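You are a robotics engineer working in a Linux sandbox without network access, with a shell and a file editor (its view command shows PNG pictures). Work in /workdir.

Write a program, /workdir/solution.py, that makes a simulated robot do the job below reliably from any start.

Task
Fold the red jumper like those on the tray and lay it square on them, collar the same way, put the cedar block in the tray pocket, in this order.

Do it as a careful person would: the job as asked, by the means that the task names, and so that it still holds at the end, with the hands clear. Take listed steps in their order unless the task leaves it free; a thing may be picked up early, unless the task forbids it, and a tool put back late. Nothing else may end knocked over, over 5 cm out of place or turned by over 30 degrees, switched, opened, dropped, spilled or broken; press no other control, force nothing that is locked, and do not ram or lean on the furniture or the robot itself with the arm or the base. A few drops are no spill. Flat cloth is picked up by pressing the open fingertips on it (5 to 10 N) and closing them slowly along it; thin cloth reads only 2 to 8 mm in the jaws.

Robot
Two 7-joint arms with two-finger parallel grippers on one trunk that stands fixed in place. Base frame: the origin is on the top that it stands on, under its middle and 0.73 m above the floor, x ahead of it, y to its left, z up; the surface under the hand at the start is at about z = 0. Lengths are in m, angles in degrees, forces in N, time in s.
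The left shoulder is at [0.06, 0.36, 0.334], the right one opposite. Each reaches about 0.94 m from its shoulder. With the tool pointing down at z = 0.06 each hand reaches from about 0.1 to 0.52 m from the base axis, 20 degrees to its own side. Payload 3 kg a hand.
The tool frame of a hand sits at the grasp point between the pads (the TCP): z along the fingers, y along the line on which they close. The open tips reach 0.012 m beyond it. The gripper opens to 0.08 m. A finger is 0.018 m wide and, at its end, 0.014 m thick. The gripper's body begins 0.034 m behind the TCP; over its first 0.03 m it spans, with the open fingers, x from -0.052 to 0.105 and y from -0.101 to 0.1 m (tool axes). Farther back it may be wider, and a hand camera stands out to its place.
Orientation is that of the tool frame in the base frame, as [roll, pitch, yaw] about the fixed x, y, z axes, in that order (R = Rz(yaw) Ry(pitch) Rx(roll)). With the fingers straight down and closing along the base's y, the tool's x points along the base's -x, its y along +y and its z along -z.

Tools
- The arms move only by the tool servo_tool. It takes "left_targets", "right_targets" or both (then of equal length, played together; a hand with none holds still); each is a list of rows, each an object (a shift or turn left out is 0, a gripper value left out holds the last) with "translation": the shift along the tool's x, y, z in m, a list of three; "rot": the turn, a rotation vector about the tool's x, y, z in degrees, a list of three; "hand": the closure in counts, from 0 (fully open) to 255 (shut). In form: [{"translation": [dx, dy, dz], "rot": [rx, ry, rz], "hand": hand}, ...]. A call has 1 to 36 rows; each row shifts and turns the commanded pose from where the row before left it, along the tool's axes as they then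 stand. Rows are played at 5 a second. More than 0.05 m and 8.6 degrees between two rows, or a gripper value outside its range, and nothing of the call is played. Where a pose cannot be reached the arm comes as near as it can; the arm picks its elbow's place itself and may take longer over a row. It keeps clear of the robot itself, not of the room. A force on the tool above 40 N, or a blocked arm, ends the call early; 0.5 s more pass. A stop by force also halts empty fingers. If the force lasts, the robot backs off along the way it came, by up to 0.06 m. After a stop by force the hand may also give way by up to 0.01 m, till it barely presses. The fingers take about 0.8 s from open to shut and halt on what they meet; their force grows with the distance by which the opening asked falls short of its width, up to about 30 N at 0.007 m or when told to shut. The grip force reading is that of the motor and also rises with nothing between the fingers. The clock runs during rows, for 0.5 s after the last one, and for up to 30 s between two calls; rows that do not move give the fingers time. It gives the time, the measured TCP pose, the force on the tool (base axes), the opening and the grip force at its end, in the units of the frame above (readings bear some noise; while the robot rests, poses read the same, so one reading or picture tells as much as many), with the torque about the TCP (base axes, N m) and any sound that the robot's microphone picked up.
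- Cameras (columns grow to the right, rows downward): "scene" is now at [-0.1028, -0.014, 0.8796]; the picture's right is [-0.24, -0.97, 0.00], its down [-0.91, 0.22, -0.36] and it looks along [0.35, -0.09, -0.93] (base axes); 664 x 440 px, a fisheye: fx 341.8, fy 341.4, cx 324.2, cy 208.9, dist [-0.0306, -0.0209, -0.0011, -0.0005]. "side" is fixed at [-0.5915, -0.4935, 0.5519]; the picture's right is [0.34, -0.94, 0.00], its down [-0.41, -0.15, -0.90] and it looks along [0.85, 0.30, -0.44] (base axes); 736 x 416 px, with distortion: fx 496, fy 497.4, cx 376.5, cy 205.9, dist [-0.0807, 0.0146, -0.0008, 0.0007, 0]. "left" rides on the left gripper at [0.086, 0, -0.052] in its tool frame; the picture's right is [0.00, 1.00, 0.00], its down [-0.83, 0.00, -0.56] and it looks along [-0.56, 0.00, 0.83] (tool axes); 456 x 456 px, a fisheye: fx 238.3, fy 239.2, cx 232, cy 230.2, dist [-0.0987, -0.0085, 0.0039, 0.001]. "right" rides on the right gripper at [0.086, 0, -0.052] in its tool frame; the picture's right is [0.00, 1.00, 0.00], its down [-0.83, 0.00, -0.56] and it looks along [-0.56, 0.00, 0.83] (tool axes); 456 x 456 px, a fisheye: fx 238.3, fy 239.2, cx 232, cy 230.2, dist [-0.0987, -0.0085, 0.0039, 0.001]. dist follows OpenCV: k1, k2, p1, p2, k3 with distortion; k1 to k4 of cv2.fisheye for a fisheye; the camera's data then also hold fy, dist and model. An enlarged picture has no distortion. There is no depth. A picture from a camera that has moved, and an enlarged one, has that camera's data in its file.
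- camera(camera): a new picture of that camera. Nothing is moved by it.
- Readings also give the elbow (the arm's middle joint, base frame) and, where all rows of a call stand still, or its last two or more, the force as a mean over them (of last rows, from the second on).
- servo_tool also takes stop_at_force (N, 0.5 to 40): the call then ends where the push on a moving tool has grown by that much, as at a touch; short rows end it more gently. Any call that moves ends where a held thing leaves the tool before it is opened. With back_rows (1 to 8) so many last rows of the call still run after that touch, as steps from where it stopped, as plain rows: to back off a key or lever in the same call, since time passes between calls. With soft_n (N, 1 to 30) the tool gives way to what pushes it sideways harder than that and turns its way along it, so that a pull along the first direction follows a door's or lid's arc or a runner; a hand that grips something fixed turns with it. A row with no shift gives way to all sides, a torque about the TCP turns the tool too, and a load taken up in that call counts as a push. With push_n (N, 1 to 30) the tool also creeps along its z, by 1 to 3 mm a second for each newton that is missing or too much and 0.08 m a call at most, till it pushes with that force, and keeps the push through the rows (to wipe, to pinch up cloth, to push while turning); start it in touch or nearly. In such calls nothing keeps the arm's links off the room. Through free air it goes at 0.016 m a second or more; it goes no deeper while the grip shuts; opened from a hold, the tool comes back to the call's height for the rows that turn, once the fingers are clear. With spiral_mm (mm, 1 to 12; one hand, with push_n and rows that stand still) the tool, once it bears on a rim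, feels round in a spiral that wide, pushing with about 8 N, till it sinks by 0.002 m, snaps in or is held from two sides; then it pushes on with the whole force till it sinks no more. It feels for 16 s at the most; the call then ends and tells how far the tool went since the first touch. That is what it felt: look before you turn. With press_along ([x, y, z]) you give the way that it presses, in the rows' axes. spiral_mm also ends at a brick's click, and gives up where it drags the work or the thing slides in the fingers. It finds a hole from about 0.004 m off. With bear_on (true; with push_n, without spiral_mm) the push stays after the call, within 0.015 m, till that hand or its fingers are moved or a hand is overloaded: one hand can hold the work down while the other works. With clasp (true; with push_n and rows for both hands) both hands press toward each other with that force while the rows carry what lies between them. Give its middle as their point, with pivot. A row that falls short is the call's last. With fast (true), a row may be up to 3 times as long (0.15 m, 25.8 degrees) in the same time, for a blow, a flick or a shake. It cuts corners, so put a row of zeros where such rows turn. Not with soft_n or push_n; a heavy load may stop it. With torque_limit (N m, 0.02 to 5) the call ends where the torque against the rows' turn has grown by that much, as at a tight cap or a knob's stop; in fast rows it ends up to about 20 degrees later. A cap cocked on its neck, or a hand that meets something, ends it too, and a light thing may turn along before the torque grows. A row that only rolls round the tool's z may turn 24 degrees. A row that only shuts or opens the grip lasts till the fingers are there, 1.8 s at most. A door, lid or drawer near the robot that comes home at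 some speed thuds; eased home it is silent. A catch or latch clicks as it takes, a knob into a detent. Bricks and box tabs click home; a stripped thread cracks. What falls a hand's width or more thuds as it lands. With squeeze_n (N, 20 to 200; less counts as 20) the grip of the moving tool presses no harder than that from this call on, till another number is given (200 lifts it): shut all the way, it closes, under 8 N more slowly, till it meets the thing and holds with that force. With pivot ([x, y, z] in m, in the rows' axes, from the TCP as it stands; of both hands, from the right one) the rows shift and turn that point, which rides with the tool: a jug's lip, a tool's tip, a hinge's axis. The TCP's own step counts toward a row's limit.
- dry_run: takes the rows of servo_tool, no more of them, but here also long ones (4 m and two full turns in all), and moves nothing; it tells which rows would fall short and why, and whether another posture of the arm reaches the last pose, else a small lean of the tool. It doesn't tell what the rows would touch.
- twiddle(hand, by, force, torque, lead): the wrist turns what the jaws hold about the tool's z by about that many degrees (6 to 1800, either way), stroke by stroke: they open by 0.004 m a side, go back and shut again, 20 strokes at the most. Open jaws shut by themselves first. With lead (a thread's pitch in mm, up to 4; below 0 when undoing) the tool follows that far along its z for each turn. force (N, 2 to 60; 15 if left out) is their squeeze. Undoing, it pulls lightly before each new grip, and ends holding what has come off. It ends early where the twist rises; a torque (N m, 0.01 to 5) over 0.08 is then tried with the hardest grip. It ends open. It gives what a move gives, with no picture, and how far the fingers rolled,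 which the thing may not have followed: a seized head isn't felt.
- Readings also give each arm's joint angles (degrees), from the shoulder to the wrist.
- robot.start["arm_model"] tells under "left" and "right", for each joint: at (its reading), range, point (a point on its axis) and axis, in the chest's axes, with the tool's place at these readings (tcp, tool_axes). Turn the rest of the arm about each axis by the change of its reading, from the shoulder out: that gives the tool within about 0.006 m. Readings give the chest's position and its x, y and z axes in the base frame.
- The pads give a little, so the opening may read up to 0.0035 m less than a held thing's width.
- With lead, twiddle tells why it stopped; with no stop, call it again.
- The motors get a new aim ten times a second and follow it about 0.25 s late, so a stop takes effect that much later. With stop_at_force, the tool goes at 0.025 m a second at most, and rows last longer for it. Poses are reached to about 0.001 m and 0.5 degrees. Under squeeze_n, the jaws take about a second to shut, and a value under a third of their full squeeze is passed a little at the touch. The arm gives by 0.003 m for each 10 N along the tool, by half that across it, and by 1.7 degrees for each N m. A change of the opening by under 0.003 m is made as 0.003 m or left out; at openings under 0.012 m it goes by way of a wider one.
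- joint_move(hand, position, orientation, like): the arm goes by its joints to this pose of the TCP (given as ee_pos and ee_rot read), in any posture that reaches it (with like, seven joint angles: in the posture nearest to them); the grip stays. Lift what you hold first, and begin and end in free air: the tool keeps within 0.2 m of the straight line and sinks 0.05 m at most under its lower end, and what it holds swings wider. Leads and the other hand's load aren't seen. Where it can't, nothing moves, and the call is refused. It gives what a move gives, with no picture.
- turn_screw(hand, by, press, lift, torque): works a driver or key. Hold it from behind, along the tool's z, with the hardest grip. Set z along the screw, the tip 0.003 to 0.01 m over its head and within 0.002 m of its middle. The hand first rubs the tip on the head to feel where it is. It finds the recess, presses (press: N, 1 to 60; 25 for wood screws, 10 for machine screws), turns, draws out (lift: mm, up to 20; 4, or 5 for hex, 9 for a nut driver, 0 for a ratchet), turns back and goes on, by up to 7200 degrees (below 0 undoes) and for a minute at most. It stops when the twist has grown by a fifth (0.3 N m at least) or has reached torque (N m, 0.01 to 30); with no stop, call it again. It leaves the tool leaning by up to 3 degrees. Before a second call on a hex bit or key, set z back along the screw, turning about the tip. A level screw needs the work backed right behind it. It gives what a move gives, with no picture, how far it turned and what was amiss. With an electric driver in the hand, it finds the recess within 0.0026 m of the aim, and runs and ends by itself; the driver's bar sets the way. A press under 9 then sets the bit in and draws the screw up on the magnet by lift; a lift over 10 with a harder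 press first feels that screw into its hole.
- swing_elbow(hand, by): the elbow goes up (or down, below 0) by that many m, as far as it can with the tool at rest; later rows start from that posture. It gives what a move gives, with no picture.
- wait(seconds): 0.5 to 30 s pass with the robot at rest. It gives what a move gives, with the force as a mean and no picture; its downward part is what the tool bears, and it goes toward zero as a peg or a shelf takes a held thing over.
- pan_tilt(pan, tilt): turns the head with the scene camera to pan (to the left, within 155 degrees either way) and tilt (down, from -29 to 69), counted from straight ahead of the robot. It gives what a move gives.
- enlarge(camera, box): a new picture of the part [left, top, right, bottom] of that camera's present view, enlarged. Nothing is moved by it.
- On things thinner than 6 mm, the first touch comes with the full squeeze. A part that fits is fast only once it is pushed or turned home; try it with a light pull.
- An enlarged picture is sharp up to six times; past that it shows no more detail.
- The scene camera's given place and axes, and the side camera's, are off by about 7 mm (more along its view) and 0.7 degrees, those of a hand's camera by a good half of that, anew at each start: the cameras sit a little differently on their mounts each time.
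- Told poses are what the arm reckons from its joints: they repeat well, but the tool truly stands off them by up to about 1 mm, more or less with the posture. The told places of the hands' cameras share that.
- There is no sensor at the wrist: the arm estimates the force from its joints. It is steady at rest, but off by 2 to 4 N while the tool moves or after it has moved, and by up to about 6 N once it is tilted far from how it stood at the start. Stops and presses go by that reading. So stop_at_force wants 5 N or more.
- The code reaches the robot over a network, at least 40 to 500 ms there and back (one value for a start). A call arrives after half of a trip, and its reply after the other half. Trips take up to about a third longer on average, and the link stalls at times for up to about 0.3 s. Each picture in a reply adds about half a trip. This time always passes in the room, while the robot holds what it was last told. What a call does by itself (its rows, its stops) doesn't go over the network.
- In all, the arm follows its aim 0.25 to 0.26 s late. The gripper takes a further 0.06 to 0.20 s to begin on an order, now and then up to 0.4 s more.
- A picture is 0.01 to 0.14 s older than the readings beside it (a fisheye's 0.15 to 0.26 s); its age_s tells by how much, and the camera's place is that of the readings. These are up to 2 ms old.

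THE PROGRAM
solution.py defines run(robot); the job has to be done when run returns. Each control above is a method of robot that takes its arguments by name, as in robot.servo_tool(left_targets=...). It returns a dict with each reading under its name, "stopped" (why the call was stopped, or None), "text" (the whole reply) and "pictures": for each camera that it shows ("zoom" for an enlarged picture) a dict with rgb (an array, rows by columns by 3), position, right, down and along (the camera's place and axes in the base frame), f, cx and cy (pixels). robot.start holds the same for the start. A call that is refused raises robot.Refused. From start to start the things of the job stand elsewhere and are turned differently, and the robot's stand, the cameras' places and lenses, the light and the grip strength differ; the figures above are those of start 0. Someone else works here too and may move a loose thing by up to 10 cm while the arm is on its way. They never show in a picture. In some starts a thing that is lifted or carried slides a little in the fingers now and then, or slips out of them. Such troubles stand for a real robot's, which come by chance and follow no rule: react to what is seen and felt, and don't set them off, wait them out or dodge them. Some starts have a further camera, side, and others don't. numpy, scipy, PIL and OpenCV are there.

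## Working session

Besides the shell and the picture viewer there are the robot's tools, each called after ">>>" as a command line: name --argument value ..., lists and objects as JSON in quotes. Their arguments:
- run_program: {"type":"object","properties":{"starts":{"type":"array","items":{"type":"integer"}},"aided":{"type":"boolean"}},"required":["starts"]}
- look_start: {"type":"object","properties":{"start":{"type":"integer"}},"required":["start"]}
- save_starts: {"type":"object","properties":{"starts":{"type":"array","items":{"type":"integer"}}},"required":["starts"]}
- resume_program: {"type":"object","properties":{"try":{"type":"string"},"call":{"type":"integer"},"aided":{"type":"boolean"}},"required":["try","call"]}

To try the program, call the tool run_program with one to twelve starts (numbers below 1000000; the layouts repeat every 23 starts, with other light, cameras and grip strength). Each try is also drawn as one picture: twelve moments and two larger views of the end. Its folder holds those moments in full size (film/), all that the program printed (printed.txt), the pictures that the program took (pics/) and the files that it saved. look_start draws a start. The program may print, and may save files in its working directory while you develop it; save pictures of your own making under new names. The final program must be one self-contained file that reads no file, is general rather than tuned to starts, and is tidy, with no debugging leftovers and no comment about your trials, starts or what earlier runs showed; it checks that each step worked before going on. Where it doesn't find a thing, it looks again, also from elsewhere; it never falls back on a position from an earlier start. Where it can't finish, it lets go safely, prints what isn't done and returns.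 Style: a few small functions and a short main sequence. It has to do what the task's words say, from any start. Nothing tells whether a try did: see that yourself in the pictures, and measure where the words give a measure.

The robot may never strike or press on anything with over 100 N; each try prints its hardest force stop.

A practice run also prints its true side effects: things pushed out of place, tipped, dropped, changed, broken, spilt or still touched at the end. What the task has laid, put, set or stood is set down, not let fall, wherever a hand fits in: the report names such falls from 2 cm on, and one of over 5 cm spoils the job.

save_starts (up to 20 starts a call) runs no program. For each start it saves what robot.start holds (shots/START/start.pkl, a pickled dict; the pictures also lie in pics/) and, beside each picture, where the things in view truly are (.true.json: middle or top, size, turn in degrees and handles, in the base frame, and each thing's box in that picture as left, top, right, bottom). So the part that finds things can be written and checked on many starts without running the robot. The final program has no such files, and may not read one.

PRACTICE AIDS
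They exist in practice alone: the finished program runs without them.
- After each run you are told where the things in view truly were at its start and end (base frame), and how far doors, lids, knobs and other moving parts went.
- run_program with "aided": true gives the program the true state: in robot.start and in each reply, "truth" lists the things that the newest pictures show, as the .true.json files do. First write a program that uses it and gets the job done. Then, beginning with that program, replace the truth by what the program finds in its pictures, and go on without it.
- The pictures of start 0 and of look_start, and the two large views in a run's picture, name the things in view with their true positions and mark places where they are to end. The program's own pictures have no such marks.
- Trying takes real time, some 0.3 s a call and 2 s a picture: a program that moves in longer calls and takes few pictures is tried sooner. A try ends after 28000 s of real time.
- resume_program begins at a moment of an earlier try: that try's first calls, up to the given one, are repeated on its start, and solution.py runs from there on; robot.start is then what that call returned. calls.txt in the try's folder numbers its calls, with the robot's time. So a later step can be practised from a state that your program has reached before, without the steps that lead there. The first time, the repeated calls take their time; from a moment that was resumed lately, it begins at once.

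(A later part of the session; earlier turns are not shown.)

```bash
cd /workdir; cat dev/see.py; cat dev/e11.py
```

```text
CELL = 0.002
XS, YS = np.arange(-0.2, 0.8, CELL), np.arange(-1.0, 1.0, CELL)
GRID = np.stack(np.meshgrid(XS, YS, indexing="ij"), -1)


def from_above(pic, grid=GRID, z=0.003):
    """The picture as it would look from straight above, and where it holds anything."""
    uv = project(pic, np.dstack([grid, np.full(grid.shape[:2], z)])).astype(np.float32)
    rgb = cv2.remap(pic["rgb"], uv[..., 0], uv[..., 1], cv2.INTER_LINEAR)
    return rgb, rgb.max(-1) > 12


def chroma(rgb):
    logs = np.log(cv2.GaussianBlur(rgb.astype(np.float32), (0, 0), 0.8) + 4)
    return logs[..., 0] - logs[..., 1], logs[..., 1] - logs[..., 2]


def largest(mask):
    n, labels, stats, _ = cv2.connectedComponentsWithStats(mask.astype(np.uint8))
    return labels == 1 + np.argmax(stats[1:, 4]) if n > 1 else mask > 0


class Cloth:
    def __init__(self, pic, z=0.003, beyond=-1.0):
        self.pic = pic
        self.rgb, seen = from_above(pic, z=z)
        a, b = chroma(self.rgb)
        wood = seen & (b > 0.25) & (a > 0.05) & (a < b) & (np.linalg.norm(GRID - pic["position"][:2], axis=-1) < 0.35)
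        a, b = a - np.median(a[wood]), b - np.median(b[wood])
        self.wood = seen & (np.abs(a) < 0.13) & (b > -0.17)
        red = (seen & (a - b > 0.42) & (a > 0.25) & (b < -0.08) & (GRID[..., 1] > beyond)).astype(np.uint8)
        red = cv2.morphologyEx(red, cv2.MORPH_OPEN, np.ones((3, 3), np.uint8))
        self.mask = ndimage.binary_fill_holes(largest(cv2.morphologyEx(red, cv2.MORPH_CLOSE, np.ones((3, 3), np.uint8))))
        self.points = GRID[self.mask]

    def edges(self):
        """How far the table top reaches in x and in y."""
        top = largest(ndimage.binary_opening(self.wood, iterations=3))
        return XS[top.sum(1) > 0.1 / CELL].max(), YS[top.sum(0) > 0.1 / CELL].max()

    def farthest(self, way, among=slice(None)):
        points = self.points[among]
        reach = points @ unit(way)
        return points[reach > reach.max() - 0.002].mean(0)

    def end(self, start):
        """The tip that lies farthest from start, and the way from it into the cloth."""
        full = cv2.GaussianBlur(self.mask.astype(np.float32), (0, 0), 0.015 / CELL)[self.mask]
        tip = self.points[np.argmax(np.linalg.norm(self.points - start, axis=1) - 0.1 * full)]
        near = self.points[np.linalg.norm(self.points - tip, axis=1) < 0.04]
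        return tip, unit(near.mean(0) - tip)

    def thickest(self):
        depth = cv2.distanceTransform(self.mask.astype(np.uint8), cv2.DIST_L2, 5)
        return GRID[depth > 0.9 * depth.max()].mean(0)

    def cuff(self, way):
        """The middle of the end that reaches farthest that way, and the way from it along the sleeve."""
        tip = self.farthest(way)
        gap = np.linalg.norm(self.points - tip, axis=1)
        inward = unit(self.points[(gap > 0.06) & (gap < 0.11)].mean(0) - self.points[gap < 0.06].mean(0))
        near = self.points[gap < 0.08]
        depth = near @ inward
        return near[depth < depth.min() + 0.03].mean(0), inward


DRY = False
PILE_TOP = 0.057


def low(z):
    return max(z, 0.09) if DRY else z


def pinch(b, spots, width=0.04, floor=0.0, rows=6):
    for h, p in spots.items():
        b.go(h, p + 0.09 * UP)
    if DRY:
        b.move({h: [p + UP * (0.07 if p[1] > 0.45 else 0.01)] for h, p in spots.items()}, opening=width)
        return b.fingers(list(spots), [0])
    for attempt in range(2):
        b.move({h: [p] for h, p in spots.items()}, opening=width)
        b.play({h: [{"translation": [0, 0, 0]}] * (rows + 3 * attempt) for h in spots}, push_n=7)
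        bare = {h: b.at(h)[2] < floor + 0.0138 - 0.0008 * attempt for h in spots}
        r = b.play({h: [{"translation": [0, 0, -0.003 * bare[h]]}, {"hand": counts(width * 0.6)}, {"hand": counts(width * 0.3)}, {"hand": 255}] for h in spots})
        if r['stopped']:
            b.fingers(list(spots), [0])
        spots = {h: p for h, p in spots.items() if b.width(h) < 0.001}
        if not spots:
            return
        b.log('MISSED', list(spots))
        b.move({h: [p + 0.03 * UP] for h, p in spots.items()}, opening=width)
    raise Trouble('missed')


def let_go(b, hands, width=0.035):
    b.fingers(hands, [width])
    b.move({h: [b.aim[h] + 0.09 * UP] for h in hands})


def look(b, xy, tag, height=0.42, z=0.003):
    b.go(NEAR, view(xy, height, 0))
    b.tr()
    return Cloth(b.snap(NEAR, tag), z, beyond=-0.3)


def zoom(b, point, half, tag):
    pic = b.scene
    u, v = project(pic, point)
    h = pic['f'] * half / np.linalg.norm(np.array(point) - pic['position'])
    H, W = pic['rgb'].shape[:2]
    return b.snap('scene', tag, [max(u - h, 0), max(v - h, 0), min(u + h, W), min(v + h, H)])


def setup(robot):
    start = int(os.getcwd().split('start')[-1].split('_')[0])
    b = Arms(robot, 1 if start % 23 in (2, 3, 6, 8, 12, 15, 17, 19) else -1)
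    b.start, b.k = start, start // 23
    t = b.truth('tray pocket')
    way = toward(t['yaw'] + 90); way *= np.sign(way[0] * (0.26 - t['top'][0]))
    b.collar = -way
    b.cx = np.sign(b.collar[0])
    side = across(b.collar) * b.cx
    centre = t['top'][:2] + 0.121 * way
    b.rim = (centre + 0.115 * side + 0.16 * b.collar * b.cx)[1]
    b.pile = t['top'][:2] + 0.179 * way + 0.0055 * b.side * across(way)
    b.blk = b.truth('cedar block')
    b.log('pile', b.pile, b.collar, 'rim', b.rim)
    return b


def park(b):
    p = b.blk['centre'][:2]
    yaw = b.yaw_for(FAR, p, b.blk['yaw'], 45)
    b.go(FAR, view(p, 0.25, yaw))
    for _ in range(3):
        b.snap(FAR, 'block')
        t = b.truth('cedar block')
        if _ and np.linalg.norm(t['centre'][:2] - p) < 0.004: break
        p = t['centre'][:2]; yaw = b.yaw_for(FAR, p, t['yaw'], 45)
        b.move({FAR: [pose(p, 0.055, yaw)]}, opening=0.06)
    b.move({FAR: [pose(p, 0.018, yaw)]}); b.fingers([FAR], [0])
    q = b.stance(FAR, np.array([b.edge - 0.06, -0.38]), 0.019, 0)
    b.move({FAR: [b.aim[FAR] + 0.09 * UP, q + 0.09 * UP, q]})
    let_go(b, [FAR], 0.06)


def chain(*w):
    return {h: [p[h] for p in w] for h in w[0]}


def spread(b):
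    cx = b.cx
    b.go(FAR, pose((0.4, -0.15), 0.25, 90))
    cloth = look(b, (0.25, 0.6), 'heap', 0.45)
    b.edge, b.end = cloth.edges()
    b.log('edges', b.edge, b.end)
    if cx > 0:
        b.wall = b.edge + 0.008
    if b.blk['centre'][0] > 0.15:
        park(b)
    X, Y = min(0.44, b.edge - 0.06), max(0.2, b.rim + 0.08)
    cloth = Cloth(cloth.pic, 0.005, 0.3)
    tip, d = cloth.end(cloth.thickest())
    g = tip + 0.009 * d
    flipped = min((heading(d) + 90) % 180 + 90, heading(b.outward(NEAR, g)) + 110)
    p = pose(g, 0.019, flipped)
    if b.strain(NEAR, p, p[None, 4:])[0] > 0.02:
        p = b.stance(NEAR, g, 0.019, b.yaw_for(NEAR, g, heading(d), 45))
    else:
        p = b.eased(NEAR, p, toward(flipped), (-35, 15))
    pinch(b, {NEAR: p}, 0.045)
    yaw = (-80 if cx > 0 else 45) if p[3] > 120 else (90 if cx > 0 else -130)
    b.move({NEAR: [pose(g + (0.05, -0.03), 0.25, min(p[3], 140)), pose((X + 0.04, 0.52), 0.62, (yaw + min(p[3], 140)) / 2), pose((X, Y - 0.02), 0.78, yaw)]}, rest=3); b.tr()
    b.go(FAR, pose((X - 0.03, Y - 0.33), 0.36, 85, (0, 50)))
    b.snap(FAR, 'hang'); zoom(b, [X, Y, 0.35], 0.25, 'hangscene')
    off = wrap(heading(b.truth()['neck'][:2] - b.at(NEAR)[:2]) - (-10 if cx > 0 else 190)) if not DRY else 0
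    b.log('neck off', off)
    if abs(off) > 50:
        yaw = np.clip(wrap(yaw - off + 35) - 35, -170, 100)
        b.move({NEAR: [pose(b.aim[NEAR], 0.78, yaw)]}, rest=3); b.tr()
        b.snap(FAR, 'hang')
    b.move({NEAR: [pose((X + 0.02, Y + 0.41), 0.42, yaw)]}, speed=0.2); b.tr()
    b.go(FAR, view((X - 0.02, Y - 0.06), 0.3, 90, 5))
    cloth = Cloth(b.snap(FAR, 'trail'), 0.008, b.rim)
    g, d = (np.array([X, Y]), toward(90)) if DRY else cloth.cuff((0, -1))
    b.log('cuff', g, d)
    pinch(b, {FAR: b.stance(FAR, g, 0.019, b.yaw_for(FAR, g, heading(d), 90))}, 0.05)
    b.yc = max(b.rim + 0.15, 0.26)
    first, last = (0.25, b.edge - 0.055) if cx > 0 else (b.edge + 0.08, b.edge - 0.275)
    def both(part, z, half=0.345, lean=0, over=0):
        x = first + part * (last - first)
        return {NEAR: pose((x, b.yc + half), low(z), yaw, (lean, 0)), FAR: pose((x, b.yc - half), max(low(z), over), 90, (lean, 10))}
    b.move({NEAR: [pose((X, 0.66), 0.42, yaw), pose((X - 0.02, b.yc + 0.33), 0.40, yaw)],
            FAR: [pose((X, 0.14), 0.25, 90, (0, 15)), pose((X - 0.02, b.yc - 0.33), 0.40, 90, (0, 20))]})
    b.move(chain(both(0, 0.34)), rest=2); b.tr(); zoom(b, [first, b.yc, 0.2], 0.25, 'T')
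    wall, over = (35, 0) if cx > 0 else (0, 0.1)
    b.move(chain(both(0.07, 0.26), both(0.7, 0.115, lean=wall * 0.6, over=0.115), both(1, 0.06, lean=wall, over=over)), speed=0.15); b.tr()
    down = both(0.84, 0.025, 0.33)
    if cx < 0:
        down[FAR][:3] = (b.pile[0] - 0.045, min(b.yc - 0.33, b.pile[1] + 0.045), low(PILE_TOP + 0.025))
    b.move(chain(down), speed=0.12)
    let_go(b, HANDS)
    return Frame(np.array([last - 0.07 * cx, b.yc]), np.array([-cx, 0]))


class Frame:
    def __init__(self, origin, along):
        self.origin, self.along = origin, unit(along)
        self.side = across(self.along) * np.sign(self.along[0])
        self.turn = heading(self.side) - 90

    def at(self, u, v):
        return self.origin + u * self.side + v * self.along

    def of(self, points):
        return (points - self.origin) @ np.array([self.side, self.along]).T


def ends(uv, u):
    return np.percentile(uv[np.abs(uv[:, 0] - u) < 0.015, 1], [1, 99])


def survey(b, f, tag, first=True):
    cloth = look(b, f.at(0, 0.09), tag)
    if DRY:
        return (f, 0.19, cloth) if first else (Frame(f.at(0, -0.03), f.along), 0.17, cloth)
    for _ in range(2):
        uv = f.of(cloth.points)
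        (a0, a1), (b0, b1) = ends(uv, -0.07), ends(uv, 0.07)
        hem = uv[(uv[:, 1] > (a1 + b1) / 2 - 0.035) & (np.abs(uv[:, 0]) < 0.19), 0]
        left, right = np.percentile(hem, [1, 99])
        f = Frame(f.at(first * (left + right) / 2, (a0 + b0) / 2), f.along - first * f.side * (b0 - a0) / 0.14)
    b.log('survey', f.origin, 'turn', f.turn, 'length', a1 - a0, b1 - b0, 'wide', right - left, 'neck', f.of(b.truth()['neck'][:2]), 'caps', f.of(b.truth()['own_corners'][2:, :2]).ravel())
    return f, (a1 + b1 - a0 - b0) / 2, cloth


def pair(b, middle, z, half, side, liked=(0, 0), stiff=1.0, yaws=None):
    leans = np.mgrid[-55:56:2.5, -40:41:2.5].reshape(2, -1).T
    yaws = yaws or {h: heading(side) - 180 * (h == NEAR) for h in HANDS}
    poses = {h: pose(middle + SIDE[h] * half * side, z, yaws[h], -10 * SIDE[h] * side) for h in HANDS}
    cost = np.linalg.norm((leans - liked) * (stiff, 1), axis=1) + 1e4 * sum(b.strain(h, p, leans + p[4:]) for h, p in poses.items())
    return {h: p + np.r_[0, 0, 0, 0, leans[np.argmin(cost)]] for h, p in poses.items()}


def level_hem(b, f, length):
    half = 0.104
    spots = {h: b.stance(h, f.at(SIDE[h] * half, length - 0.014), 0.019, f.turn - 90 * SIDE[h]) for h in HANDS}
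    spots[FAR][4:] += 12 * toward(spots[FAR][3])
    pinch(b, spots, 0.036)
    def both(v, z):
        return pair(b, f.at(0, v), low(z), half, f.side, yaws={h: spots[h][3] for h in HANDS})
    b.move(chain(both(0.11, 0.14), both(0.01, 0.185), both(-0.04, 0.145)), speed=0.13); b.tr()
    zoom(b, [*f.at(0, 0.07), 0], 0.22, 'open')
    b.move(chain(both(0.04, 0.12), both(0.1, 0.065), both(0.122, 0.026)), speed=0.13); b.tr()
    let_go(b, HANDS, 0.03)


def fold(b, f, cloth, s, hug):
    g, d = (f.at(s * 0.32, 0.0 if s > 0 or b.cx > 0 else 0.06), f.side) if DRY else cloth.cuff(s * f.side)
    floor = PILE_TOP if np.abs(g - b.pile).max() < 0.1 else 0
    if floor and not DRY:
        g, d = Cloth(cloth.pic, floor + 0.005, -0.3).cuff(s * f.side)
    h = FAR if s < 0 and np.linalg.norm(f.at(0.07, -0.04) - b.shoulder[FAR][:2]) < 0.8 else NEAR
    b.log('cuff', h, g, d, floor)
    if h == FAR:
        b.go(NEAR, pose((0.36, 0.68), 0.22, 0))
    elif s < 0:
        b.go(FAR, pose((0.4, -0.36), 0.22, 45))
    liked = heading(d) if s < 0 else b.yaw_for(h, g, heading(d), -90 * b.cx)
    pinch(b, {h: b.stance(h, g, floor + 0.019, liked)}, 0.05, floor)
    yaw = b.aim[h][3]
    turn = np.clip(yaw + 120 * s * b.cx, *((-180, 85) if h == NEAR else (-40, 250))) - yaw
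    if not hug:
        turn *= 0.6
    def at(u, v, z, part):
        xy = f.at(s * u, v)
        p = b.eased(h, pose(xy, low(z), yaw + part * turn, ((-35 if h == FAR else -50) * (b.cx < 0 and xy[1] > 0.1 and xy[0] < 0.3) * min(1, z / 0.15 + 0.7 * (v < 0)), 0)))
        p[:3] -= 0.012 * rotation(p)[:, 2]
        return p
    b.move({h: [at(0.26, -0.015, 0.13, 0.25), at(0.1, -0.025, 0.205, 0.55), at(-0.065, -0.03, 0.18, 0.7)]}, speed=0.15); b.tr()
    zoom(b, [*f.at(0, 0.07), 0], 0.22, 'peel')
    way = [at(-0.095, 0.03, 0.11, 0.8), at(-0.08, 0.1, 0.06, 1), at(-0.06, 0.135, 0.022, 1)] if hug else [at(-0.06, -0.03, 0.12, 0.8), at(-0.02, -0.05, 0.02, 1)]
    b.move({h: way}, speed=0.12); b.tr()
    let_go(b, [h], 0.03)
    if h == FAR:
        b.go(FAR, pose((0.42, -0.12), 0.22, 90, (0, 30)))


def carry(b, f, length, hug, width):
    cloth = look(b, f.at(0, 0.09), 'two', z=0.012)
    top, mid, wide = 0.17, 0.0, 0.19
    if not DRY:
        uv = f.of(cloth.points)
        top = min((ends(uv, -0.06)[1] + ends(uv, 0.06)[1]) / 2, length + 0.008)
        left, right = np.percentile(uv[(uv[:, 1] > 0.07) & (uv[:, 1] < 0.12), 0], [1, 99])
        mid, wide = (left + right) / 2, right - left
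    b.log('package', top, mid, wide)
    half, v = 0.072, top + 0.003 - width / 2
    spots = {h: b.stance(h, f.at(mid + SIDE[h] * half, v), 0.028, f.turn - 90 * SIDE[h]) for h in HANDS}
    for h in HANDS:
        spots[h][4:] += -10 * SIDE[h] * f.side - 8 * f.along
    pinch(b, spots, width, rows=10)
    def over(v, z): return pair(b, f.at(mid, v), z, half, f.side)
    b.move(chain(over(v - 0.03, 0.1), over(v - 0.07, 0.2), over(v - 0.05, 0.28 if hug else 0.4)), speed=0.13, rest=1); b.tr()
    b.snap('side', 'carry'); zoom(b, [*f.at(0, 0.07), 0.2], 0.25, 'carryscene')
    c, side = b.collar, across(b.collar) * b.cx
    H = top - 0.017
    def at(along, z, stiff=1.0):
        xy = b.pile + along * c
        return pair(b, xy, PILE_TOP + z, half, side, (-np.clip((0.22 - xy[0]) * 400, 0, 45) * (b.cx > 0), 0), stiff)
    if hug:
        b.move(chain(at(0.04 * b.cx - 0.04, 0.23), at(-0.098, H + 0.03)), speed=0.15, rest=2)
    else:
        b.move(chain(at(0.03, 0.34)), speed=0.15, rest=2); b.snap('side', 'dangle')
        b.move(chain(at(0.02, 0.28), at(-0.098, H + 0.025)), speed=0.13, rest=1)
    b.tr(); b.snap('side', 'over')
    b.move(chain(at(-0.098, H), at(-0.08, H - 0.018), at(-0.03, H - 0.055), at(0.02, 0.06, 1.5), at(top / 2 - 0.028, 0.04, 2)), speed=0.1); b.tr()
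    b.snap('side', 'down'); zoom(b, [*b.pile, 0.08], 0.17, 'downscene')
    b.fingers(HANDS, [0.04])
    b.move(chain(at(top / 2 - 0.02, 0.07, 2), at(top / 2 - 0.02, 0.14)), speed=0.1)
    b.move({FAR: [pose((0.36, -0.25), 0.25, 90), view(b.pile + (0.16, -0.36), 0.25, 115, -20)], NEAR: [pose((0.36, 0.12), 0.28, -90), pose((0.42, 0.14), 0.3, -70)]})
    b.go(NEAR, view(b.pile + (0.03, 0.03), 0.36, -90)); b.tr()
    b.snap(NEAR, 'final'); b.snap(FAR, 'finalside'); b.snap('side', 'end')


def run(robot):
    b = setup(robot)
    try:
        b.call('pan_tilt', pan=b.side * 35, tilt=60)
        b.scene = b.snap('scene', 'scene')
        hug = b.k % 3 != 2
        f = spread(b)
        aside = pose((0.42, -0.12), 0.22, 90, (0, 30))
        b.go(FAR, aside)
        f, length, cloth = survey(b, f, 'Tlay')
        level_hem(b, f, length)
        b.go(FAR, aside)
        f, length, cloth = survey(b, f, 'hem', False)
        fold(b, f, cloth, -1, hug)
        fold(b, f, cloth, 1, hug)
        carry(b, f, length, hug, 0.06 if b.k % 3 == 0 else 0.07)
    except Exception as e:
        import traceback
        b.log('TROUBLE', traceback.format_exc()[-600:])
        b.snap('side', 'end'); b.snap('scene', 'end')
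```

```bash
cd /workdir; cat dev/lib.py dev/ov.py dev/raw.py dev/t_col.py dev/chk.sh; cat dev/e12.py; ls runs; ls runs/020*/ | head -80; ls shots | wc -l
```

```text
import os, sys, glob, json, pickle
sys.path.insert(0,'/workdir/dev')
exec(open('/workdir/dev/core.py').read()); exec(open('/workdir/dev/see.py').read())
from tv import grid, save, L, topview, frontview
def px(box,res,p): return (int(round((box[3]-p[1])/res)), int(round((box[1]-p[0])/res)))
def draw(pic, box, res=0.001, pts=(), cloth=None, z=0.003, label=''):
    im=np.ascontiguousarray(grid(topview(pic,*box,res,z),*box,res))
    if cloth is not None:
        cs,_=cv2.findContours(cloth.mask.astype(np.uint8),cv2.RETR_LIST,cv2.CHAIN_APPROX_NONE)
        for c in cs:
            for j,i in c[::3,0]: 
                u,v=px(box,res,GRID[i,j])
                if 0<=v<im.shape[0] and 0<=u<im.shape[1]: im[v,u]=(0,255,255)
    for k,p in enumerate(pts):
        cv2.circle(im,px(box,res,p),3,(0,255,0),-1)
    cv2.putText(im,label,(30,32),0,0.55,(0,255,0),2)
    return im
def tile(ims,cols,out='/workdir/tmp/m.png'):
    H=max(m.shape[0] for m in ims); W=max(m.shape[1] for m in ims)
    o=np.zeros((H*((len(ims)+cols-1)//cols),W*cols,3),np.uint8)
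    for k,m in enumerate(ims): o[k//cols*H:k//cols*H+m.shape[0],k%cols*W:k%cols*W+m.shape[1]]=m
    save(out,o)
exec(open('/workdir/dev/lib.py').read())
# usage: ov.py RUN tag[,tag] [res] [cols] [starts]
run,tags=sys.argv[1],sys.argv[2].split(',')
res=float(sys.argv[3]) if len(sys.argv)>3 else 0.002
cols=int(sys.argv[4]) if len(sys.argv)>4 else 4
only=[int(v) for v in sys.argv[5].split(',')] if len(sys.argv)>5 else None
ims=[]
for d in sorted(glob.glob(f'/workdir/runs/{run}_*'),key=lambda d:(int(d.split('start')[-1].split('_')[0])%23 in (2,3,6,8,12,15,17,19),int(d.split('start')[-1].split('_')[0]))):
    s=int(d.split('start')[-1].split('_')[0]); B=s%23 in (2,3,6,8,12,15,17,19)
    if only and s not in only: continue
    for tag in tags:
        for f in sorted(glob.glob(f'{d}/*_{tag}.pkl')):
            box=(0.08,0.64,0.0,0.84)
            if os.environ.get('BOX'):
                x0,x1,y0,y1=eval(os.environ['BOX']); box=(x0,x1,y0,y1)
            ims.append(draw(L(f),box,res,label=f'{s} {os.path.basename(f)[:-4]}'))
tile(ims,cols); print(len(ims))
exec(open('/workdir/dev/lib.py').read())
# raw.py RUN tag size cols [starts]  : raw pictures, cropped round the red cloth, each scaled to size px
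run,tags=sys.argv[1],sys.argv[2].split(','); S=int(sys.argv[3]); cols=int(sys.argv[4])
only=[int(v) for v in sys.argv[5].split(',')] if len(sys.argv)>5 else None
ims=[]
def num(d): return int(d.split('start')[-1].split('_')[0])
for d in sorted(sum([glob.glob(f'/workdir/runs/{r}_*') for r in run.split(',')],[]),key=lambda d:(num(d)%23 in (2,3,6,8,12,15,17,19),num(d),d)):
    if only and num(d) not in only: continue
    for f in sorted(glob.glob(f'{d}/*.pkl')):
        if os.path.basename(f)[4:-4] not in tags: continue
        im=L(f)['rgb']
        a,b=chroma(im); m=largest((a>0.7)&(b<0.22)); ys,xs=np.nonzero(m)
        if len(ys) and not os.environ.get('FULL'):
            H=min(int(max(np.ptp(ys),np.ptp(xs),100)*float(os.environ.get('M',0.7))),min(im.shape[:2])//2)
            cy,cx=int(np.clip((ys.min()+ys.max())/2,H,im.shape[0]-H)),int(np.clip((xs.min()+xs.max())/2,H,im.shape[1]-H)); im=im[cy-H:cy+H,cx-H:cx+H]
        sc=S/max(im.shape[:2])
        im=cv2.resize(im,None,fx=sc,fy=sc,interpolation=cv2.INTER_CUBIC if sc>1 else cv2.INTER_AREA)
        cv2.putText(im,f'{os.path.basename(d)[:3]*("," in run)} {num(d)} {os.path.basename(f)[:-4]}',(5,16),0,0.5,(0,255,0),2); ims.append(im)
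tile(ims,cols); print(len(ims))
exec(open('/workdir/dev/lib.py').read())
def truth(s):
    side=1 if s%23 in (2,3,6,8,12,15,17,19) else -1
    th={}
    for f in glob.glob(f'/workdir/shots/{s%23}/pics/*.true.json'):
        j=json.load(open(f))
        for x in (j if isinstance(j,list) else j.get('things',[])): th[x['name']]=x
    t=th['tray pocket']; top=np.array(t['top'][:2])*(1,side); way=toward(t['yaw']*side+90); way*=np.sign(way[0]*(0.26-top[0]))
    return dict(pocket=top,collar=-way,pile=top+0.179*way+0.0055*side*across(way),block=np.array(th['cedar block']['centre'][:2])*(1,side),yaw=th['cedar block']['yaw']*side)
if __name__=='__main__':
  for f in sorted(glob.glob('runs/011_*/*_tray.pkl')):
    s=int(f.split('start')[1].split('/')[0]); p=L(f); t=truth(s)
    def col(xy,z):
        rgb,_=from_above(p,z=z); a,b=chroma(rgb); m=np.linalg.norm(GRID-xy,axis=-1)<0.009
        return np.array([np.median(a[m]),np.median(b[m]),np.log(np.median(rgb[m][:,1]))])
    w=col(np.array([0.28,0.25]),0)
    print(s,'wood',w.round(2),'block',(col(t['block'],0.022)-w).round(2),'pile',(col(t['pile'],0.057)-w).round(2),'tray',(col(t['pocket']-0.06*t['collar'],0.006)-w).round(2),'pocket',(col(t['pocket'],0.006)-w).round(2),'out',(col(np.array([0.7,0.]),0)-w).round(2))
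# chk.sh RUN : troubles in the logs
for d in $(ls -d /workdir/runs/$1_* | sort -t t -k3 -n); do echo "## $(basename $d) calls $(grep -c '^\[' $d/log.txt)"; grep -E "REFUSED|SHORT|reach|leant|stopped|MISSED|Trouble|Error|thud|slip|left the" $d/log.txt | cut -c1-${2:-230} | head -${3:-8}; done


def run(robot):
    start = int(os.getcwd().split('start')[-1].split('_')[0])
    b = Arms(robot, 1 if start % 23 in (2, 3, 6, 8, 12, 15, 17, 19) else -1)
    t = b.truth('cedar block'); xy = t['centre'][:2]
    b.log('block', xy, t['yaw'])
    for h in HANDS:
        o = NEAR if h == FAR else FAR
        b.go(o, pose((0.42, 0.5 * SIDE[o]), 0.3, 0))
        b.go(h, pose((0.25, 0.1), 0.25, -45 * SIDE[h]))
        for k in range(4):
            yaw = wrap(t['yaw'] + 90 * k)
            out = []
            for lean in (-50, -35, -20, 0, 15):
                p = pose(xy, 0.02, yaw, lean * toward(yaw))
                r = b.robot.dry_run(**{b.name[h] + '_targets': b.rows(h, [p + 0.12 * UP, p])})
                b.log(h, 'across' if k % 2 == 0 else 'ends', round(yaw), lean, str(b.strain(h, p, p[None, 4:]).round(3)), r['text'][:330].replace('\n', ' '))
        if start == 0: b.log({k: v for k, v in r.items()})
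003_start0
004_start0
005_start0
005_start2
005_start5
005_start8
006_start0
006_start1
006_start12
006_start2
006_start3
006_start4
006_start5
006_start6
007_start100
007_start123
007_start31
007_start54
007_start77
007_start8
008_start0
008_start2
008_start24
008_start26
008_start30
008_start35
008_start5
008_start50
008_start52
008_start55
008_start61
008_start8
009_start0
009_start2
009_start5
009_start8
010_start0
010_start2
010_start8
011_start0
011_start2
011_start24
011_start26
011_start30
011_start33
011_start35
011_start5
011_start50
011_start52
011_start55
011_start8
012_start0
012_start26
012_start28
012_start8
013_start0
013_start2
013_start24
013_start31
013_start33
013_start50
013_start52
013_start55
013_start7
013_start74
013_start81
013_start82
014_start1
014_start10
014_start11
014_start12
014_start16
014_start2
014_start25
014_start31
014_start35
014_start54
014_start8
014_start9
015_start0
015_start10
015_start12
015_start16
015_start2
015_start26
015_start28
015_start31
015_start52
015_start55
015_start8
016_start0
016_start15
016_start2
016_start26
016_start28
016_start31
016_start33
016_start58
016_start62
016_start8
017_start0
017_start2
017_start24
017_start26
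017_start28
017_start33
017_start35
017_start5
017_start50
017_start52
017_start62
017_start8
018_start0
018_start17
018_start18
018_start62
018_start65
018_start8
018_start9
019_start0
019_start17
019_start18
019_start51
019_start62
019_start65
019_start8
019_start9
020_start0
020_start2
020_start24
020_start26
020_start33
020_start35
020_start5
020_start50
020_start52
020_start61
020_start62
020_start8
021_start0
021_start13
021_start21
runs/020_start0/:
002_scene.pkl
005_heap.pkl
013_hang.pkl
014_hangscene.pkl
016_hang.pkl
019_trail.pkl
020_end.pkl
021_end.pkl
calls.txt
film
film.png
log.txt
pics
printed.txt
solution.py

runs/020_start2/:
002_scene.pkl
005_heap.pkl
007_block.pkl
009_block.pkl
021_hang.pkl
022_hangscene.pkl
025_trail.pkl
032_T.pkl
039_Tlay.pkl
050_open.pkl
056_hem.pkl
063_peel.pkl
074_peel.pkl
079_two.pkl
086_carry.pkl
087_carryscene.pkl
089_over.pkl
091_down.pkl
092_downscene.pkl
097_final.pkl
098_finalside.pkl
099_end.pkl
calls.txt
film
film.png
log.txt
pics
printed.txt
solution.py

runs/020_start24/:
002_scene.pkl
005_heap.pkl
013_hang.pkl
014_hangscene.pkl
017_trail.pkl
024_T.pkl
027_end.pkl
028_end.pkl
calls.txt
film
film.png
log.txt
pics
printed.txt
solution.py

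runs/020_start26/:
002_scene.pkl
005_heap.pkl
007_block.pkl
009_block.pkl
021_hang.pkl
022_hangscene.pkl
025_trail.pkl
032_T.pkl
039_Tlay.pkl
046_open.pkl
052_hem.pkl
056_end.pkl
057_end.pkl
calls.txt
40
```

View /workdir/start0/pics/000_scene.png

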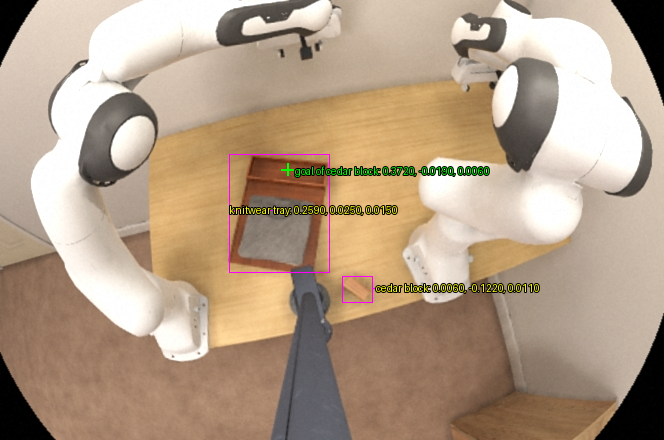

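View /workdir/start0/pics/000_side.png

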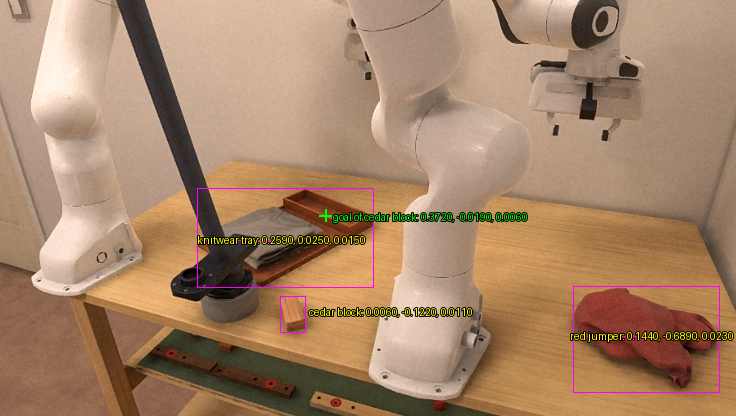

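```bash
cd /workdir; python3 dev/raw.py 020 Tlay,open,hem,peel,two,carry,over,down,final,finalside 330 4 35; cp tmp/m.png tmp/a.png; cat runs/020_start35/log.txt | cut -c1-200 | head -150
```

```text
11
pile [ 0.313 -0.075] [-0.996  0.087] rim 0.025
[1] pan_tilt real 1 sim 1.4  
[3] joint_move real 3 sim 5.3  
    far [ 0.4  -0.15  0.25] [90.  0.  0.] F [-0.3, 1.7, 1.6] w 0.0799 q [32, -19, -1, 152, 0, 46, -58] elb [ 0.04 -0.37  0.66] 
[4] joint_move real 2 sim 7.3  
    near [0.313 0.6   0.372] [  0. -20.   0.] F [0.2, -1.3, -1.1] w 0.0799 q [-70, -31, 28, 138, 0, 84, -47] elb [0.06 0.25 0.64] 
    T [[0.287, 0.534, 0.003], [0.114, 0.618, 0.003], [0.198, 0.64, 0.035], [0.266, 0.572, 0.001]] [0.174, 0.551, 0.004] 0.19 0.07
edges 0.48 0.874
[6] joint_move real 3 sim 10.7  
    far [0.382 0.226 0.171] [ 79.  -4. -20.] F [0.4, 0.0, 2.3] w 0.0799 q [71, 44, -12, 75, 2, 80, -18] elb [ 0.17 -0.1   0.51] 
[8] servo_tool real 2 sim 12.6  
    far [0.37  0.164 0.055] [79.  0.  0.] F [-0.8, 0.3, 3.2] w 0.0601 q [69, 35, -9, 113, 9, 32, -26] elb [ 0.16 -0.13  0.54] 
[10] servo_tool real 1 sim 13.9  
    far [0.37  0.165 0.019] [79.  0.  0.] F [0.9, 0.7, 1.7] w 0.0601 q [67, 40, -7, 112, 10, 29, -26] elb [ 0.17 -0.12  0.52] 
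[11] servo_tool real 1 sim 15.1  
    far [0.37  0.165 0.019] [79.  0.  0.] F [0.8, 1.0, 1.6] w 0.0314 q [67, 40, -7, 112, 10, 29, -26] elb [ 0.17 -0.12  0.52] 
[12] servo_tool real 6 sim 19.4  
    far [ 0.42  -0.38   0.018] [0. 0. 0.] F [-1.0, 0.6, 3.5] w 0.0314 q [20, 20, -12, 156, 48, 6, -40] elb [ 0.24 -0.31  0.6 ] 
[13] servo_tool real 3 sim 21.0  
    far [ 0.42  -0.381  0.018] [0. 0. 0.] F [0.0, 0.5, 1.5] w 0.0603 q [20, 20, -12, 156, 49, 6, -40] elb [ 0.24 -0.31  0.6 ] 
[14] servo_tool real 2 sim 22.3  
    far [ 0.421 -0.379  0.108] [0. 0. 0.] F [0.0, -0.9, -1.8] w 0.0603 q [45, -3, -49, 163, -7, 19, 2] elb [ 0.13 -0.38  0.65] 
[15] joint_move real 3 sim 25.3  
    near [0.12  0.613 0.109] [ 23. -21. -14.] F [0.9, -0.3, -0.8] w 0.0799 q [-31, -11, -42, 166, -31, 47, -22] elb [0.03 0.41 0.66] 
[16] servo_tool real 3 sim 26.8  
    near [0.12  0.614 0.02 ] [ 23. -19.  -8.] F [0.2, -1.3, 0.6] w 0.0449 q [-31, 16, -37, 168, -19, 16, -26] elb [0.16 0.48 0.62] 
[17] servo_tool real 5 sim 28.7  
    near [0.118 0.613 0.015] [ 23. -19.  -8.] F [-1.0, -1.8, 8.0] w 0.0448 q [-32, 17, -36, 167, -19, 14, -26] elb [0.17 0.48 0.62] 
[18] servo_tool real 69 sim 35.9  
    near [0.118 0.613 0.015] [ 23. -19.  -8.] F [-2.5, -2.1, 8.8] w 0.0029 q [-32, 17, -36, 168, -19, 14, -26] elb [0.17 0.48 0.62] 
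[19] servo_tool real 101 sim 43.2  
    near [0.422 0.18  0.778] [-130.   10.   -5.] F [0.5, 0.9, -1.8] w 0.0029 q [23, -10, 2, 61, 1, 117, -104] elb [0.09 0.35 0.66] 
    T [[0.393, 0.173, 0.011], [0.422, 0.175, 0.768], [0.357, 0.157, 0.508], [0.48, 0.231, 0.229]] [0.382, 0.205, 0.351] 0.09 0.784
[20] joint_move real 25 sim 45.9  
    far [ 0.389 -0.13   0.36 ] [85.  0. 50.] F [-2.7, -2.6, -0.9] w 0.0603 q [64, -47, -41, 160, 25, 36, -76] elb [ 0.03 -0.55  0.6 ] 
neck off -28.699
[23] servo_tool real 38 sim 50.1  
    near [0.442 0.612 0.421] [-130.    0.    0.] F [0.1, -0.9, -1.0] w 0.0029 q [12, -25, -39, 125, -16, 75, -150] elb [-0.    0.43  0.65] 
    T [[0.382, 0.16, 0.016], [0.44, 0.608, 0.412], [0.405, 0.623, 0.146], [0.448, 0.435, 0.001]] [0.423, 0.584, 0.002] 0.3 0.428
[24] joint_move real 29 sim 53.1  
    far [0.4   0.221 0.24 ] [90. -0. -5.] F [0.6, 0.0, 2.5] w 0.0603 q [66, 29, -7, 90, 1, 65, -31] elb [ 0.16 -0.16  0.57] 
cuff [0.393 0.181] [0.188 0.982]
[26] joint_move real 13 sim 54.9  
    far [0.393 0.18  0.108] [79.  0.  0.] F [-2.6, 1.1, 3.4] w 0.0603 q [72, 33, -14, 108, 12, 40, -28] elb [ 0.15 -0.14  0.56] 
[27] servo_tool real 11 sim 56.2  
    far [0.393 0.181 0.02 ] [79.  0.  0.] F [-1.5, -0.1, 1.9] w 0.0503 q [69, 44, -11, 105, 14, 33, -29] elb [ 0.17 -0.11  0.51] 
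[28] servo_tool real 15 sim 58.1  
    far [0.393 0.181 0.014] [79.  0.  0.] F [-1.2, -0.1, 5.4] w 0.0503 q [69, 44, -10, 105, 14, 32, -29] elb [ 0.18 -0.11  0.5 ] 
[29] servo_tool real 56 sim 65.1  
    far [0.393 0.181 0.016] [79.  0.  0.] F [-1.9, 0.2, 1.8] w 0.005 q [69, 44, -10, 105, 13, 32, -29] elb [ 0.17 -0.11  0.5 ] 
[30] servo_tool real 32 sim 68.4  
    near [0.4   0.59  0.401] [-130.    0.    0.] F [0.9, -0.1, -1.3] w 0.0029 q [8, -33, -35, 135, -19, 75, -147] elb [-0.05  0.42  0.64] 
    far [ 0.402 -0.071  0.399] [90.  0. 20.] F [-0.1, 0.3, 0.1] w 0.005 q [51, -27, -14, 140, 12, 55, -58] elb [ 0.03 -0.43  0.65] 
[31] servo_tool real 17 sim 70.5  
    near [0.56  0.605 0.339] [-130.    0.    0.] F [-0.7, -0.7, 0.4] w 0.0029 q [17, 2, -44, 116, 1, 63, -157] elb [0.14 0.39 0.65] 
    far [ 0.561 -0.085  0.34 ] [90.  0. 10.] F [-0.7, -0.6, 1.5] w 0.005 q [47, 2, -20, 117, 11, 58, -69] elb [ 0.14 -0.32  0.65] 
    T [[0.56, -0.107, 0.342], [0.559, 0.601, 0.33], [0.529, 0.41, 0.126], [0.545, 0.086, 0.134]] [0.534, 0.247, 0.079] 0.18 0.351
[33] servo_tool real 42 sim 74.8  
    near [0.205 0.606 0.061] [-130.   -7.  -11.] F [0.4, -0.9, 0.2] w 0.0029 q [4, 6, -59, 167, 15, 24, -200] elb [0.14 0.42 0.64] 
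    far [ 0.205 -0.084  0.099] [90. -7. -4.] F [0.9, 1.0, 1.8] w 0.005 q [59, -5, 4, 167, 11, 25, -38] elb [ 0.08 -0.31  0.66] 
    T [[0.203, -0.105, 0.106], [0.202, 0.601, 0.052], [0.387, 0.412, 0.002], [0.385, 0.085, 0.001]] [0.436, 0.248, 0.002] 0.61 0.112
[34] servo_tool real 20 sim 76.5  
    near [0.262 0.59  0.025] [-130.   -2.   -3.] F [-0.4, -0.9, -1.0] w 0.0029 q [-26, 15, -12, 165, 40, 5, -208] elb [0.2  0.44 0.62] 
    far [ 0.268 -0.07   0.082] [90. -0. 10.] F [-0.3, -1.0, 2.0] w 0.005 q [57, 5, 6, 164, 52, 5, -79] elb [ 0.11 -0.27  0.64] 
[35] servo_tool real 12 sim 77.8  
    near [0.262 0.59  0.025] [-130.   -2.   -3.] F [-0.2, -1.0, -1.0] w 0.0349 q [-26, 15, -12, 165, 40, 5, -208] elb [0.2  0.45 0.62] 
    far [ 0.268 -0.07   0.082] [90. -0. 10.] F [-0.2, -0.8, 1.4] w 0.0351 q [57, 5, 6, 163, 52, 5, -79] elb [ 0.11 -0.27  0.64] 
[36] servo_tool real 12 sim 79.4  
    near [0.262 0.59  0.115] [-130.   -6.   -7.] F [-0.4, -1.4, -1.0] w 0.0349 q [-10, -12, -43, 167, -16, 32, -168] elb [0.04 0.41 0.66] 
    far [ 0.268 -0.07   0.172] [90. -1.  8.] F [-1.1, 0.6, 0.3] w 0.0351 q [54, -17, 1, 167, 14, 25, -48] elb [ 0.05 -0.37  0.66] 
[37] joint_move real 5 sim 81.3  
    far [ 0.42 -0.12  0.22] [90.  0. 30.] F [-2.4, 0.4, 1.0] w 0.0351 q [66, -16, -38, 156, 38, 27, -94] elb [ 0.1  -0.4   0.66] 
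[38] joint_move real 5 sim 86.4  
    near [0.428 0.26  0.342] [  0. -20.  -0.] F [0.2, 0.4, -0.3] w 0.0349 q [20, -17, -7, 133, 3, 83, 13] elb [0.05 0.37 0.66] 
    T [[0.254, -0.097, 0.059], [0.255, 0.597, 0.002], [0.387, 0.412, 0.001], [0.385, 0.085, 0.001]] [0.436, 0.248, 0.002] 0.63 0.088
survey [0.29  0.245] turn 0.0 length 0.184 0.182 wide 0.27 neck [0.003 0.146] caps [ 0.167  0.097 -0.16   0.095]
[40] joint_move real 3 sim 90.0  
    near [0.459 0.349 0.109] [-90.   0.   0.] F [0.5, 0.5, 0.1] w 0.0349 q [10, 3, -8, 156, 1, 21, -89] elb [0.16 0.36 0.65] 
[41] joint_move real 2 sim 92.2  
    far [0.459 0.141 0.109] [90.  0. 12.] F [-1.1, -1.1, 0.8] w 0.0351 q [61, 31, -10, 113, 26, 29, -59] elb [ 0.19 -0.16  0.56] 
[42] servo_tool real 4 sim 93.5  
    near [0.459 0.348 0.019] [-90.   0.   0.] F [-0.8, -1.0, -0.4] w 0.0349 q [6, 21, -2, 153, 8, 6, -94] elb [0.25 0.34 0.6 ] 
    far [0.459 0.141 0.019] [90.  0. 12.] F [-1.5, -0.3, 1.7] w 0.0351 q [57, 42, -4, 110, 30, 21, -64] elb [ 0.22 -0.14  0.51] 
[43] servo_tool real 16 sim 95.4  
    near [0.459 0.348 0.015] [-90.   0.   0.] F [-0.5, -0.9, 3.4] w 0.035 q [6, 22, -2, 153, 8, 6, -94] elb [0.25 0.34 0.6 ] 
    far [0.459 0.142 0.016] [90.  0. 12.] F [-2.8, -0.4, 6.3] w 0.0351 q [56, 43, -4, 109, 30, 21, -64] elb [ 0.22 -0.13  0.51] 
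[44] servo_tool real 60 sim 102.6  
    near [0.465 0.349 0.016] [-90.   0.   0.] F [14.3, -1.9, 4.4] w 0.0034 q [4, 22, -1, 152, 8, 4, -95] elb [0.26 0.35 0.6 ] 
    far [0.459 0.144 0.016] [90.  0. 12.] F [-1.2, -1.5, 7.8] w 0.0034 q [56, 43, -4, 109, 30, 21, -64] elb [ 0.22 -0.13  0.51] 
[45] servo_tool real 39 sim 106.5  
    near [0.246 0.348 0.146] [-90. -38. -12.] F [0.9, -1.4, 0.6] w 0.0031 q [-11, -15, 8, 167, 11, 68, -102] elb [0.06 0.35 0.66] 
    far [0.25  0.142 0.142] [ 90. -38.   7.] F [0.0, 0.7, 2.7] w 0.0032 q [61, 22, -1, 120, 43, 61, -59] elb [ 0.16 -0.19  0.6 ] 
    T [[0.25, -0.095, 0.059], [0.255, 0.596, 0.002], [0.395, 0.41, 0.001], [0.391, 0.087, 0.001]] [0.444, 0.247, 0.002] 0.66 0.148
[47] servo_tool real 32 sim 109.6  
    near [0.412 0.349 0.026] [-90.   0. -10.] F [0.4, -0.8, 0.8] w 0.0029 q [-8, 17, 14, 158, 50, 8, -134] elb [0.23 0.36 0.61] 
    far [0.412 0.141 0.026] [90.  0. 10.] F [-1.5, 0.1, 1.4] w 0.0031 q [64, 39, -8, 116, 31, 20, -60] elb [ 0.18 -0.13  0.53] 
    T [[0.25, -0.095, 0.059], [0.255, 0.596, 0.002], [0.395, 0.409, 0.001], [0.391, 0.087, 0.001]] [0.444, 0.247, 0.002] 0.57 0.086
[48] servo_tool real 14 sim 110.9  
    near [0.412 0.349 0.026] [-90.   0. -10.] F [0.7, -0.6, 0.1] w 0.03 q [-8, 17, 14, 158, 50, 8, -134] elb [0.23 0.36 0.61] 
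    far [0.412 0.14  0.026] [90.  0. 10.] F [-1.6, 0.4, 1.1] w 0.0301 q [64, 38, -8, 116, 31, 20, -60] elb [ 0.18 -0.13  0.53] 
[49] servo_tool real 10 sim 112.2  
    near [0.412 0.349 0.116] [-90.   0. -10.] F [-0.3, -1.2, -0.7] w 0.03 q [-3, -4, 6, 164, 28, 23, -114] elb [0.12 0.36 0.66] 
    far [0.412 0.141 0.116] [90.  0. 10.] F [0.1, 0.4, -0.5] w 0.0301 q [69, 27, -14, 119, 25, 28, -55] elb [ 0.15 -0.17  0.58] 
[50] joint_move real 3 sim 114.3  
    far [ 0.42 -0.12  0.22] [90.  0. 30.] F [-1.7, 1.3, -0.9] w 0.0301 q [66, -16, -37, 156, 38, 27, -94] elb [ 0.09 -0.4   0.66] 
[51] joint_move real 5 sim 118.2  
    near [0.442 0.245 0.342] [  0. -20.  -0.] F [-0.4, -0.4, 0.5] w 0.03 q [20, -14, -5, 130, 4, 83, 14] elb [0.06 0.37 0.66] 
    T [[0.25, -0.095, 0.059], [0.255, 0.596, 0.002], [0.395, 0.409, 0.001], [0.391, 0.087, 0.001]] [0.444, 0.247, 0.002] 0.57 0.086
survey [0.275 0.245] turn 0.0 length 0.16 0.162 wide 0.268 neck [0.002 0.169] caps [ 0.164  0.12  -0.158  0.116]
cuff far [ 0.243 -0.083] [0.275 0.961] 0.057
[53] joint_move real 4 sim 121.4  
    near [0.36 0.68 0.22] [0. 0. 0.] F [1.4, -0.1, -0.4] w 0.03 q [-45, -9, -2, 147, 0, 42, -47] elb [0.08 0.39 0.66] 
[54] joint_move real 4 sim 124.6  
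    far [ 0.243 -0.083  0.166] [74. -0. -1.] F [0.2, -0.6, 3.2] w 0.0301 q [19, -24, 45, 166, 28, 36, -37] elb [-0.03 -0.33  0.65] 
[55] servo_tool real 4 sim 125.9  
    far [ 0.242 -0.084  0.076] [74. -0. -0.] F [-1.0, 0.4, 1.8] w 0.0501 q [1, 4, 51, 167, -16, 12, -6] elb [ 0.13 -0.29  0.65] 
[56] servo_tool real 12 sim 127.8  
    far [ 0.242 -0.083  0.071] [74. -0. -0.] F [-1.9, -0.1, 2.0] w 0.0501 q [4, 6, 46, 166, -23, 11, -1] elb [ 0.14 -0.29  0.64] 
[57] servo_tool real 27 sim 130.7  
    far [ 0.242 -0.083  0.071] [74. -0. -0.] F [-2.0, -0.1, 2.5] w 0.0036 q [4, 6, 46, 166, -23, 11, -1] elb [ 0.14 -0.29  0.64] 
[58] servo_tool real 51 sim 135.1  
    far [0.25 0.31 0.19] [158. -35.   0.] F [-0.6, -0.2, 1.8] w 0.0035 q [33, 56, 50, 76, -7, 74, -84] elb [ 0.27 -0.15  0.47] 
    T [[0.249, 0.308, 0.172], [0.255, 0.596, 0.002], [0.395, 0.409, 0.001], [0.379, 0.236, 0.039]] [0.444, 0.247, 0.002] 0.42 0.204
[60] servo_tool real 34 sim 139.1  
    far [0.409 0.306 0.034] [194.   0.   0.] F [-0.8, -0.3, 2.8] w 0.0035 q [34, 72, 47, 66, -52, 62, -111] elb [ 0.29 -0.13  0.38] 
    T [[0.418, 0.311, 0.019], [0.255, 0.596, 0.002], [0.395, 0.409, 0.001], [0.385, 0.213, 0.018]] [0.444, 0.247, 0.002] 0.4 0.049
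[61] servo_tool real 8 sim 140.2  
    far [0.409 0.306 0.034] [194.   0.   0.] F [-0.8, -0.2, 2.8] w 0.0305 q [34, 72, 47, 66, -52, 62, -111] elb [ 0.29 -0.13  0.38] 
[62] servo_tool real 9 sim 141.5  
    far [0.41  0.304 0.124] [194.   0.   0.] F [-0.8, 0.7, 0.7] w 0.0305 q [30, 64, 52, 70, -50, 68, -111] elb [ 0.29 -0.15  0.42] 
[63] joint_move real 3 sim 144.9  
    far [ 0.42 -0.12  0.22] [90.  0. 30.] F [-1.7, 0.2, 1.2] w 0.0305 q [67, -16, -38, 156, 38, 27, -94] elb [ 0.1  -0.4   0.66] 
cuff near [0.228 0.591] [ 0.301 -0.954] 0
[64] joint_move real 4 sim 147.5  
    near [0.228 0.591 0.109] [108.   1. -17.] F [-0.8, -0.5, -1.0] w 0.03 q [-98, -11, 44, 166, 29, 39, 27] elb [0.12 0.36 0.66] 
[65] servo_tool real 4 sim 148.9  
    near [0.228 0.591 0.018] [108.   4. -12.] F [0.2, -1.5, -1.2] w 0.05 q [-93, 16, 31, 167, 4, 8, 41] elb [0.1  0.52 0.62] 
[66] servo_tool real 13 sim 150.8  
    near [0.228 0.591 0.014] [108.   4. -12.] F [1.1, -1.5, 4.2] w 0.05 q [-92, 18, 30, 167, 4, 7, 41] elb [0.1  0.53 0.61] 
[67] servo_tool real 24 sim 154.2  
    near [0.228 0.591 0.014] [108.   4. -12.] F [0.4, 1.6, 6.9] w 0.0036 q [-91, 17, 29, 167, 4, 7, 41] elb [0.1  0.52 0.61] 
[68] servo_tool real 47 sim 159.3  
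    near [0.256 0.179 0.186] [ 24. -50.   0.] F [0.1, -0.3, 0.5] w 0.0035 q [-20, -7, 48, 150, 25, 83, 35] elb [0.1  0.31 0.66] 
    T [[0.421, 0.299, 0.02], [0.24, 0.186, 0.177], [0.368, 0.305, 0.07], [0.385, 0.212, 0.018]] [0.444, 0.247, 0.002] 0.24 0.201
[70] servo_tool real 36 sim 163.3  
    near [0.411 0.185 0.035] [-12.   0.   0.] F [-0.1, -0.4, 0.2] w 0.0036 q [-17, 22, 32, 151, -53, 15, 53] elb [0.25 0.37 0.6 ] 
    T [[0.422, 0.302, 0.019], [0.406, 0.178, 0.019], [0.386, 0.302, 0.051], [0.388, 0.214, 0.013]] [0.444, 0.248, 0.002] 0.23 0.056
[71] servo_tool real 13 sim 164.6  
    near [0.41  0.185 0.035] [-12.   0.   0.] F [0.2, -0.2, -0.4] w 0.0307 q [-17, 22, 33, 151, -52, 15, 52] elb [0.25 0.37 0.6 ] 
[72] servo_tool real 11 sim 166.0  
```

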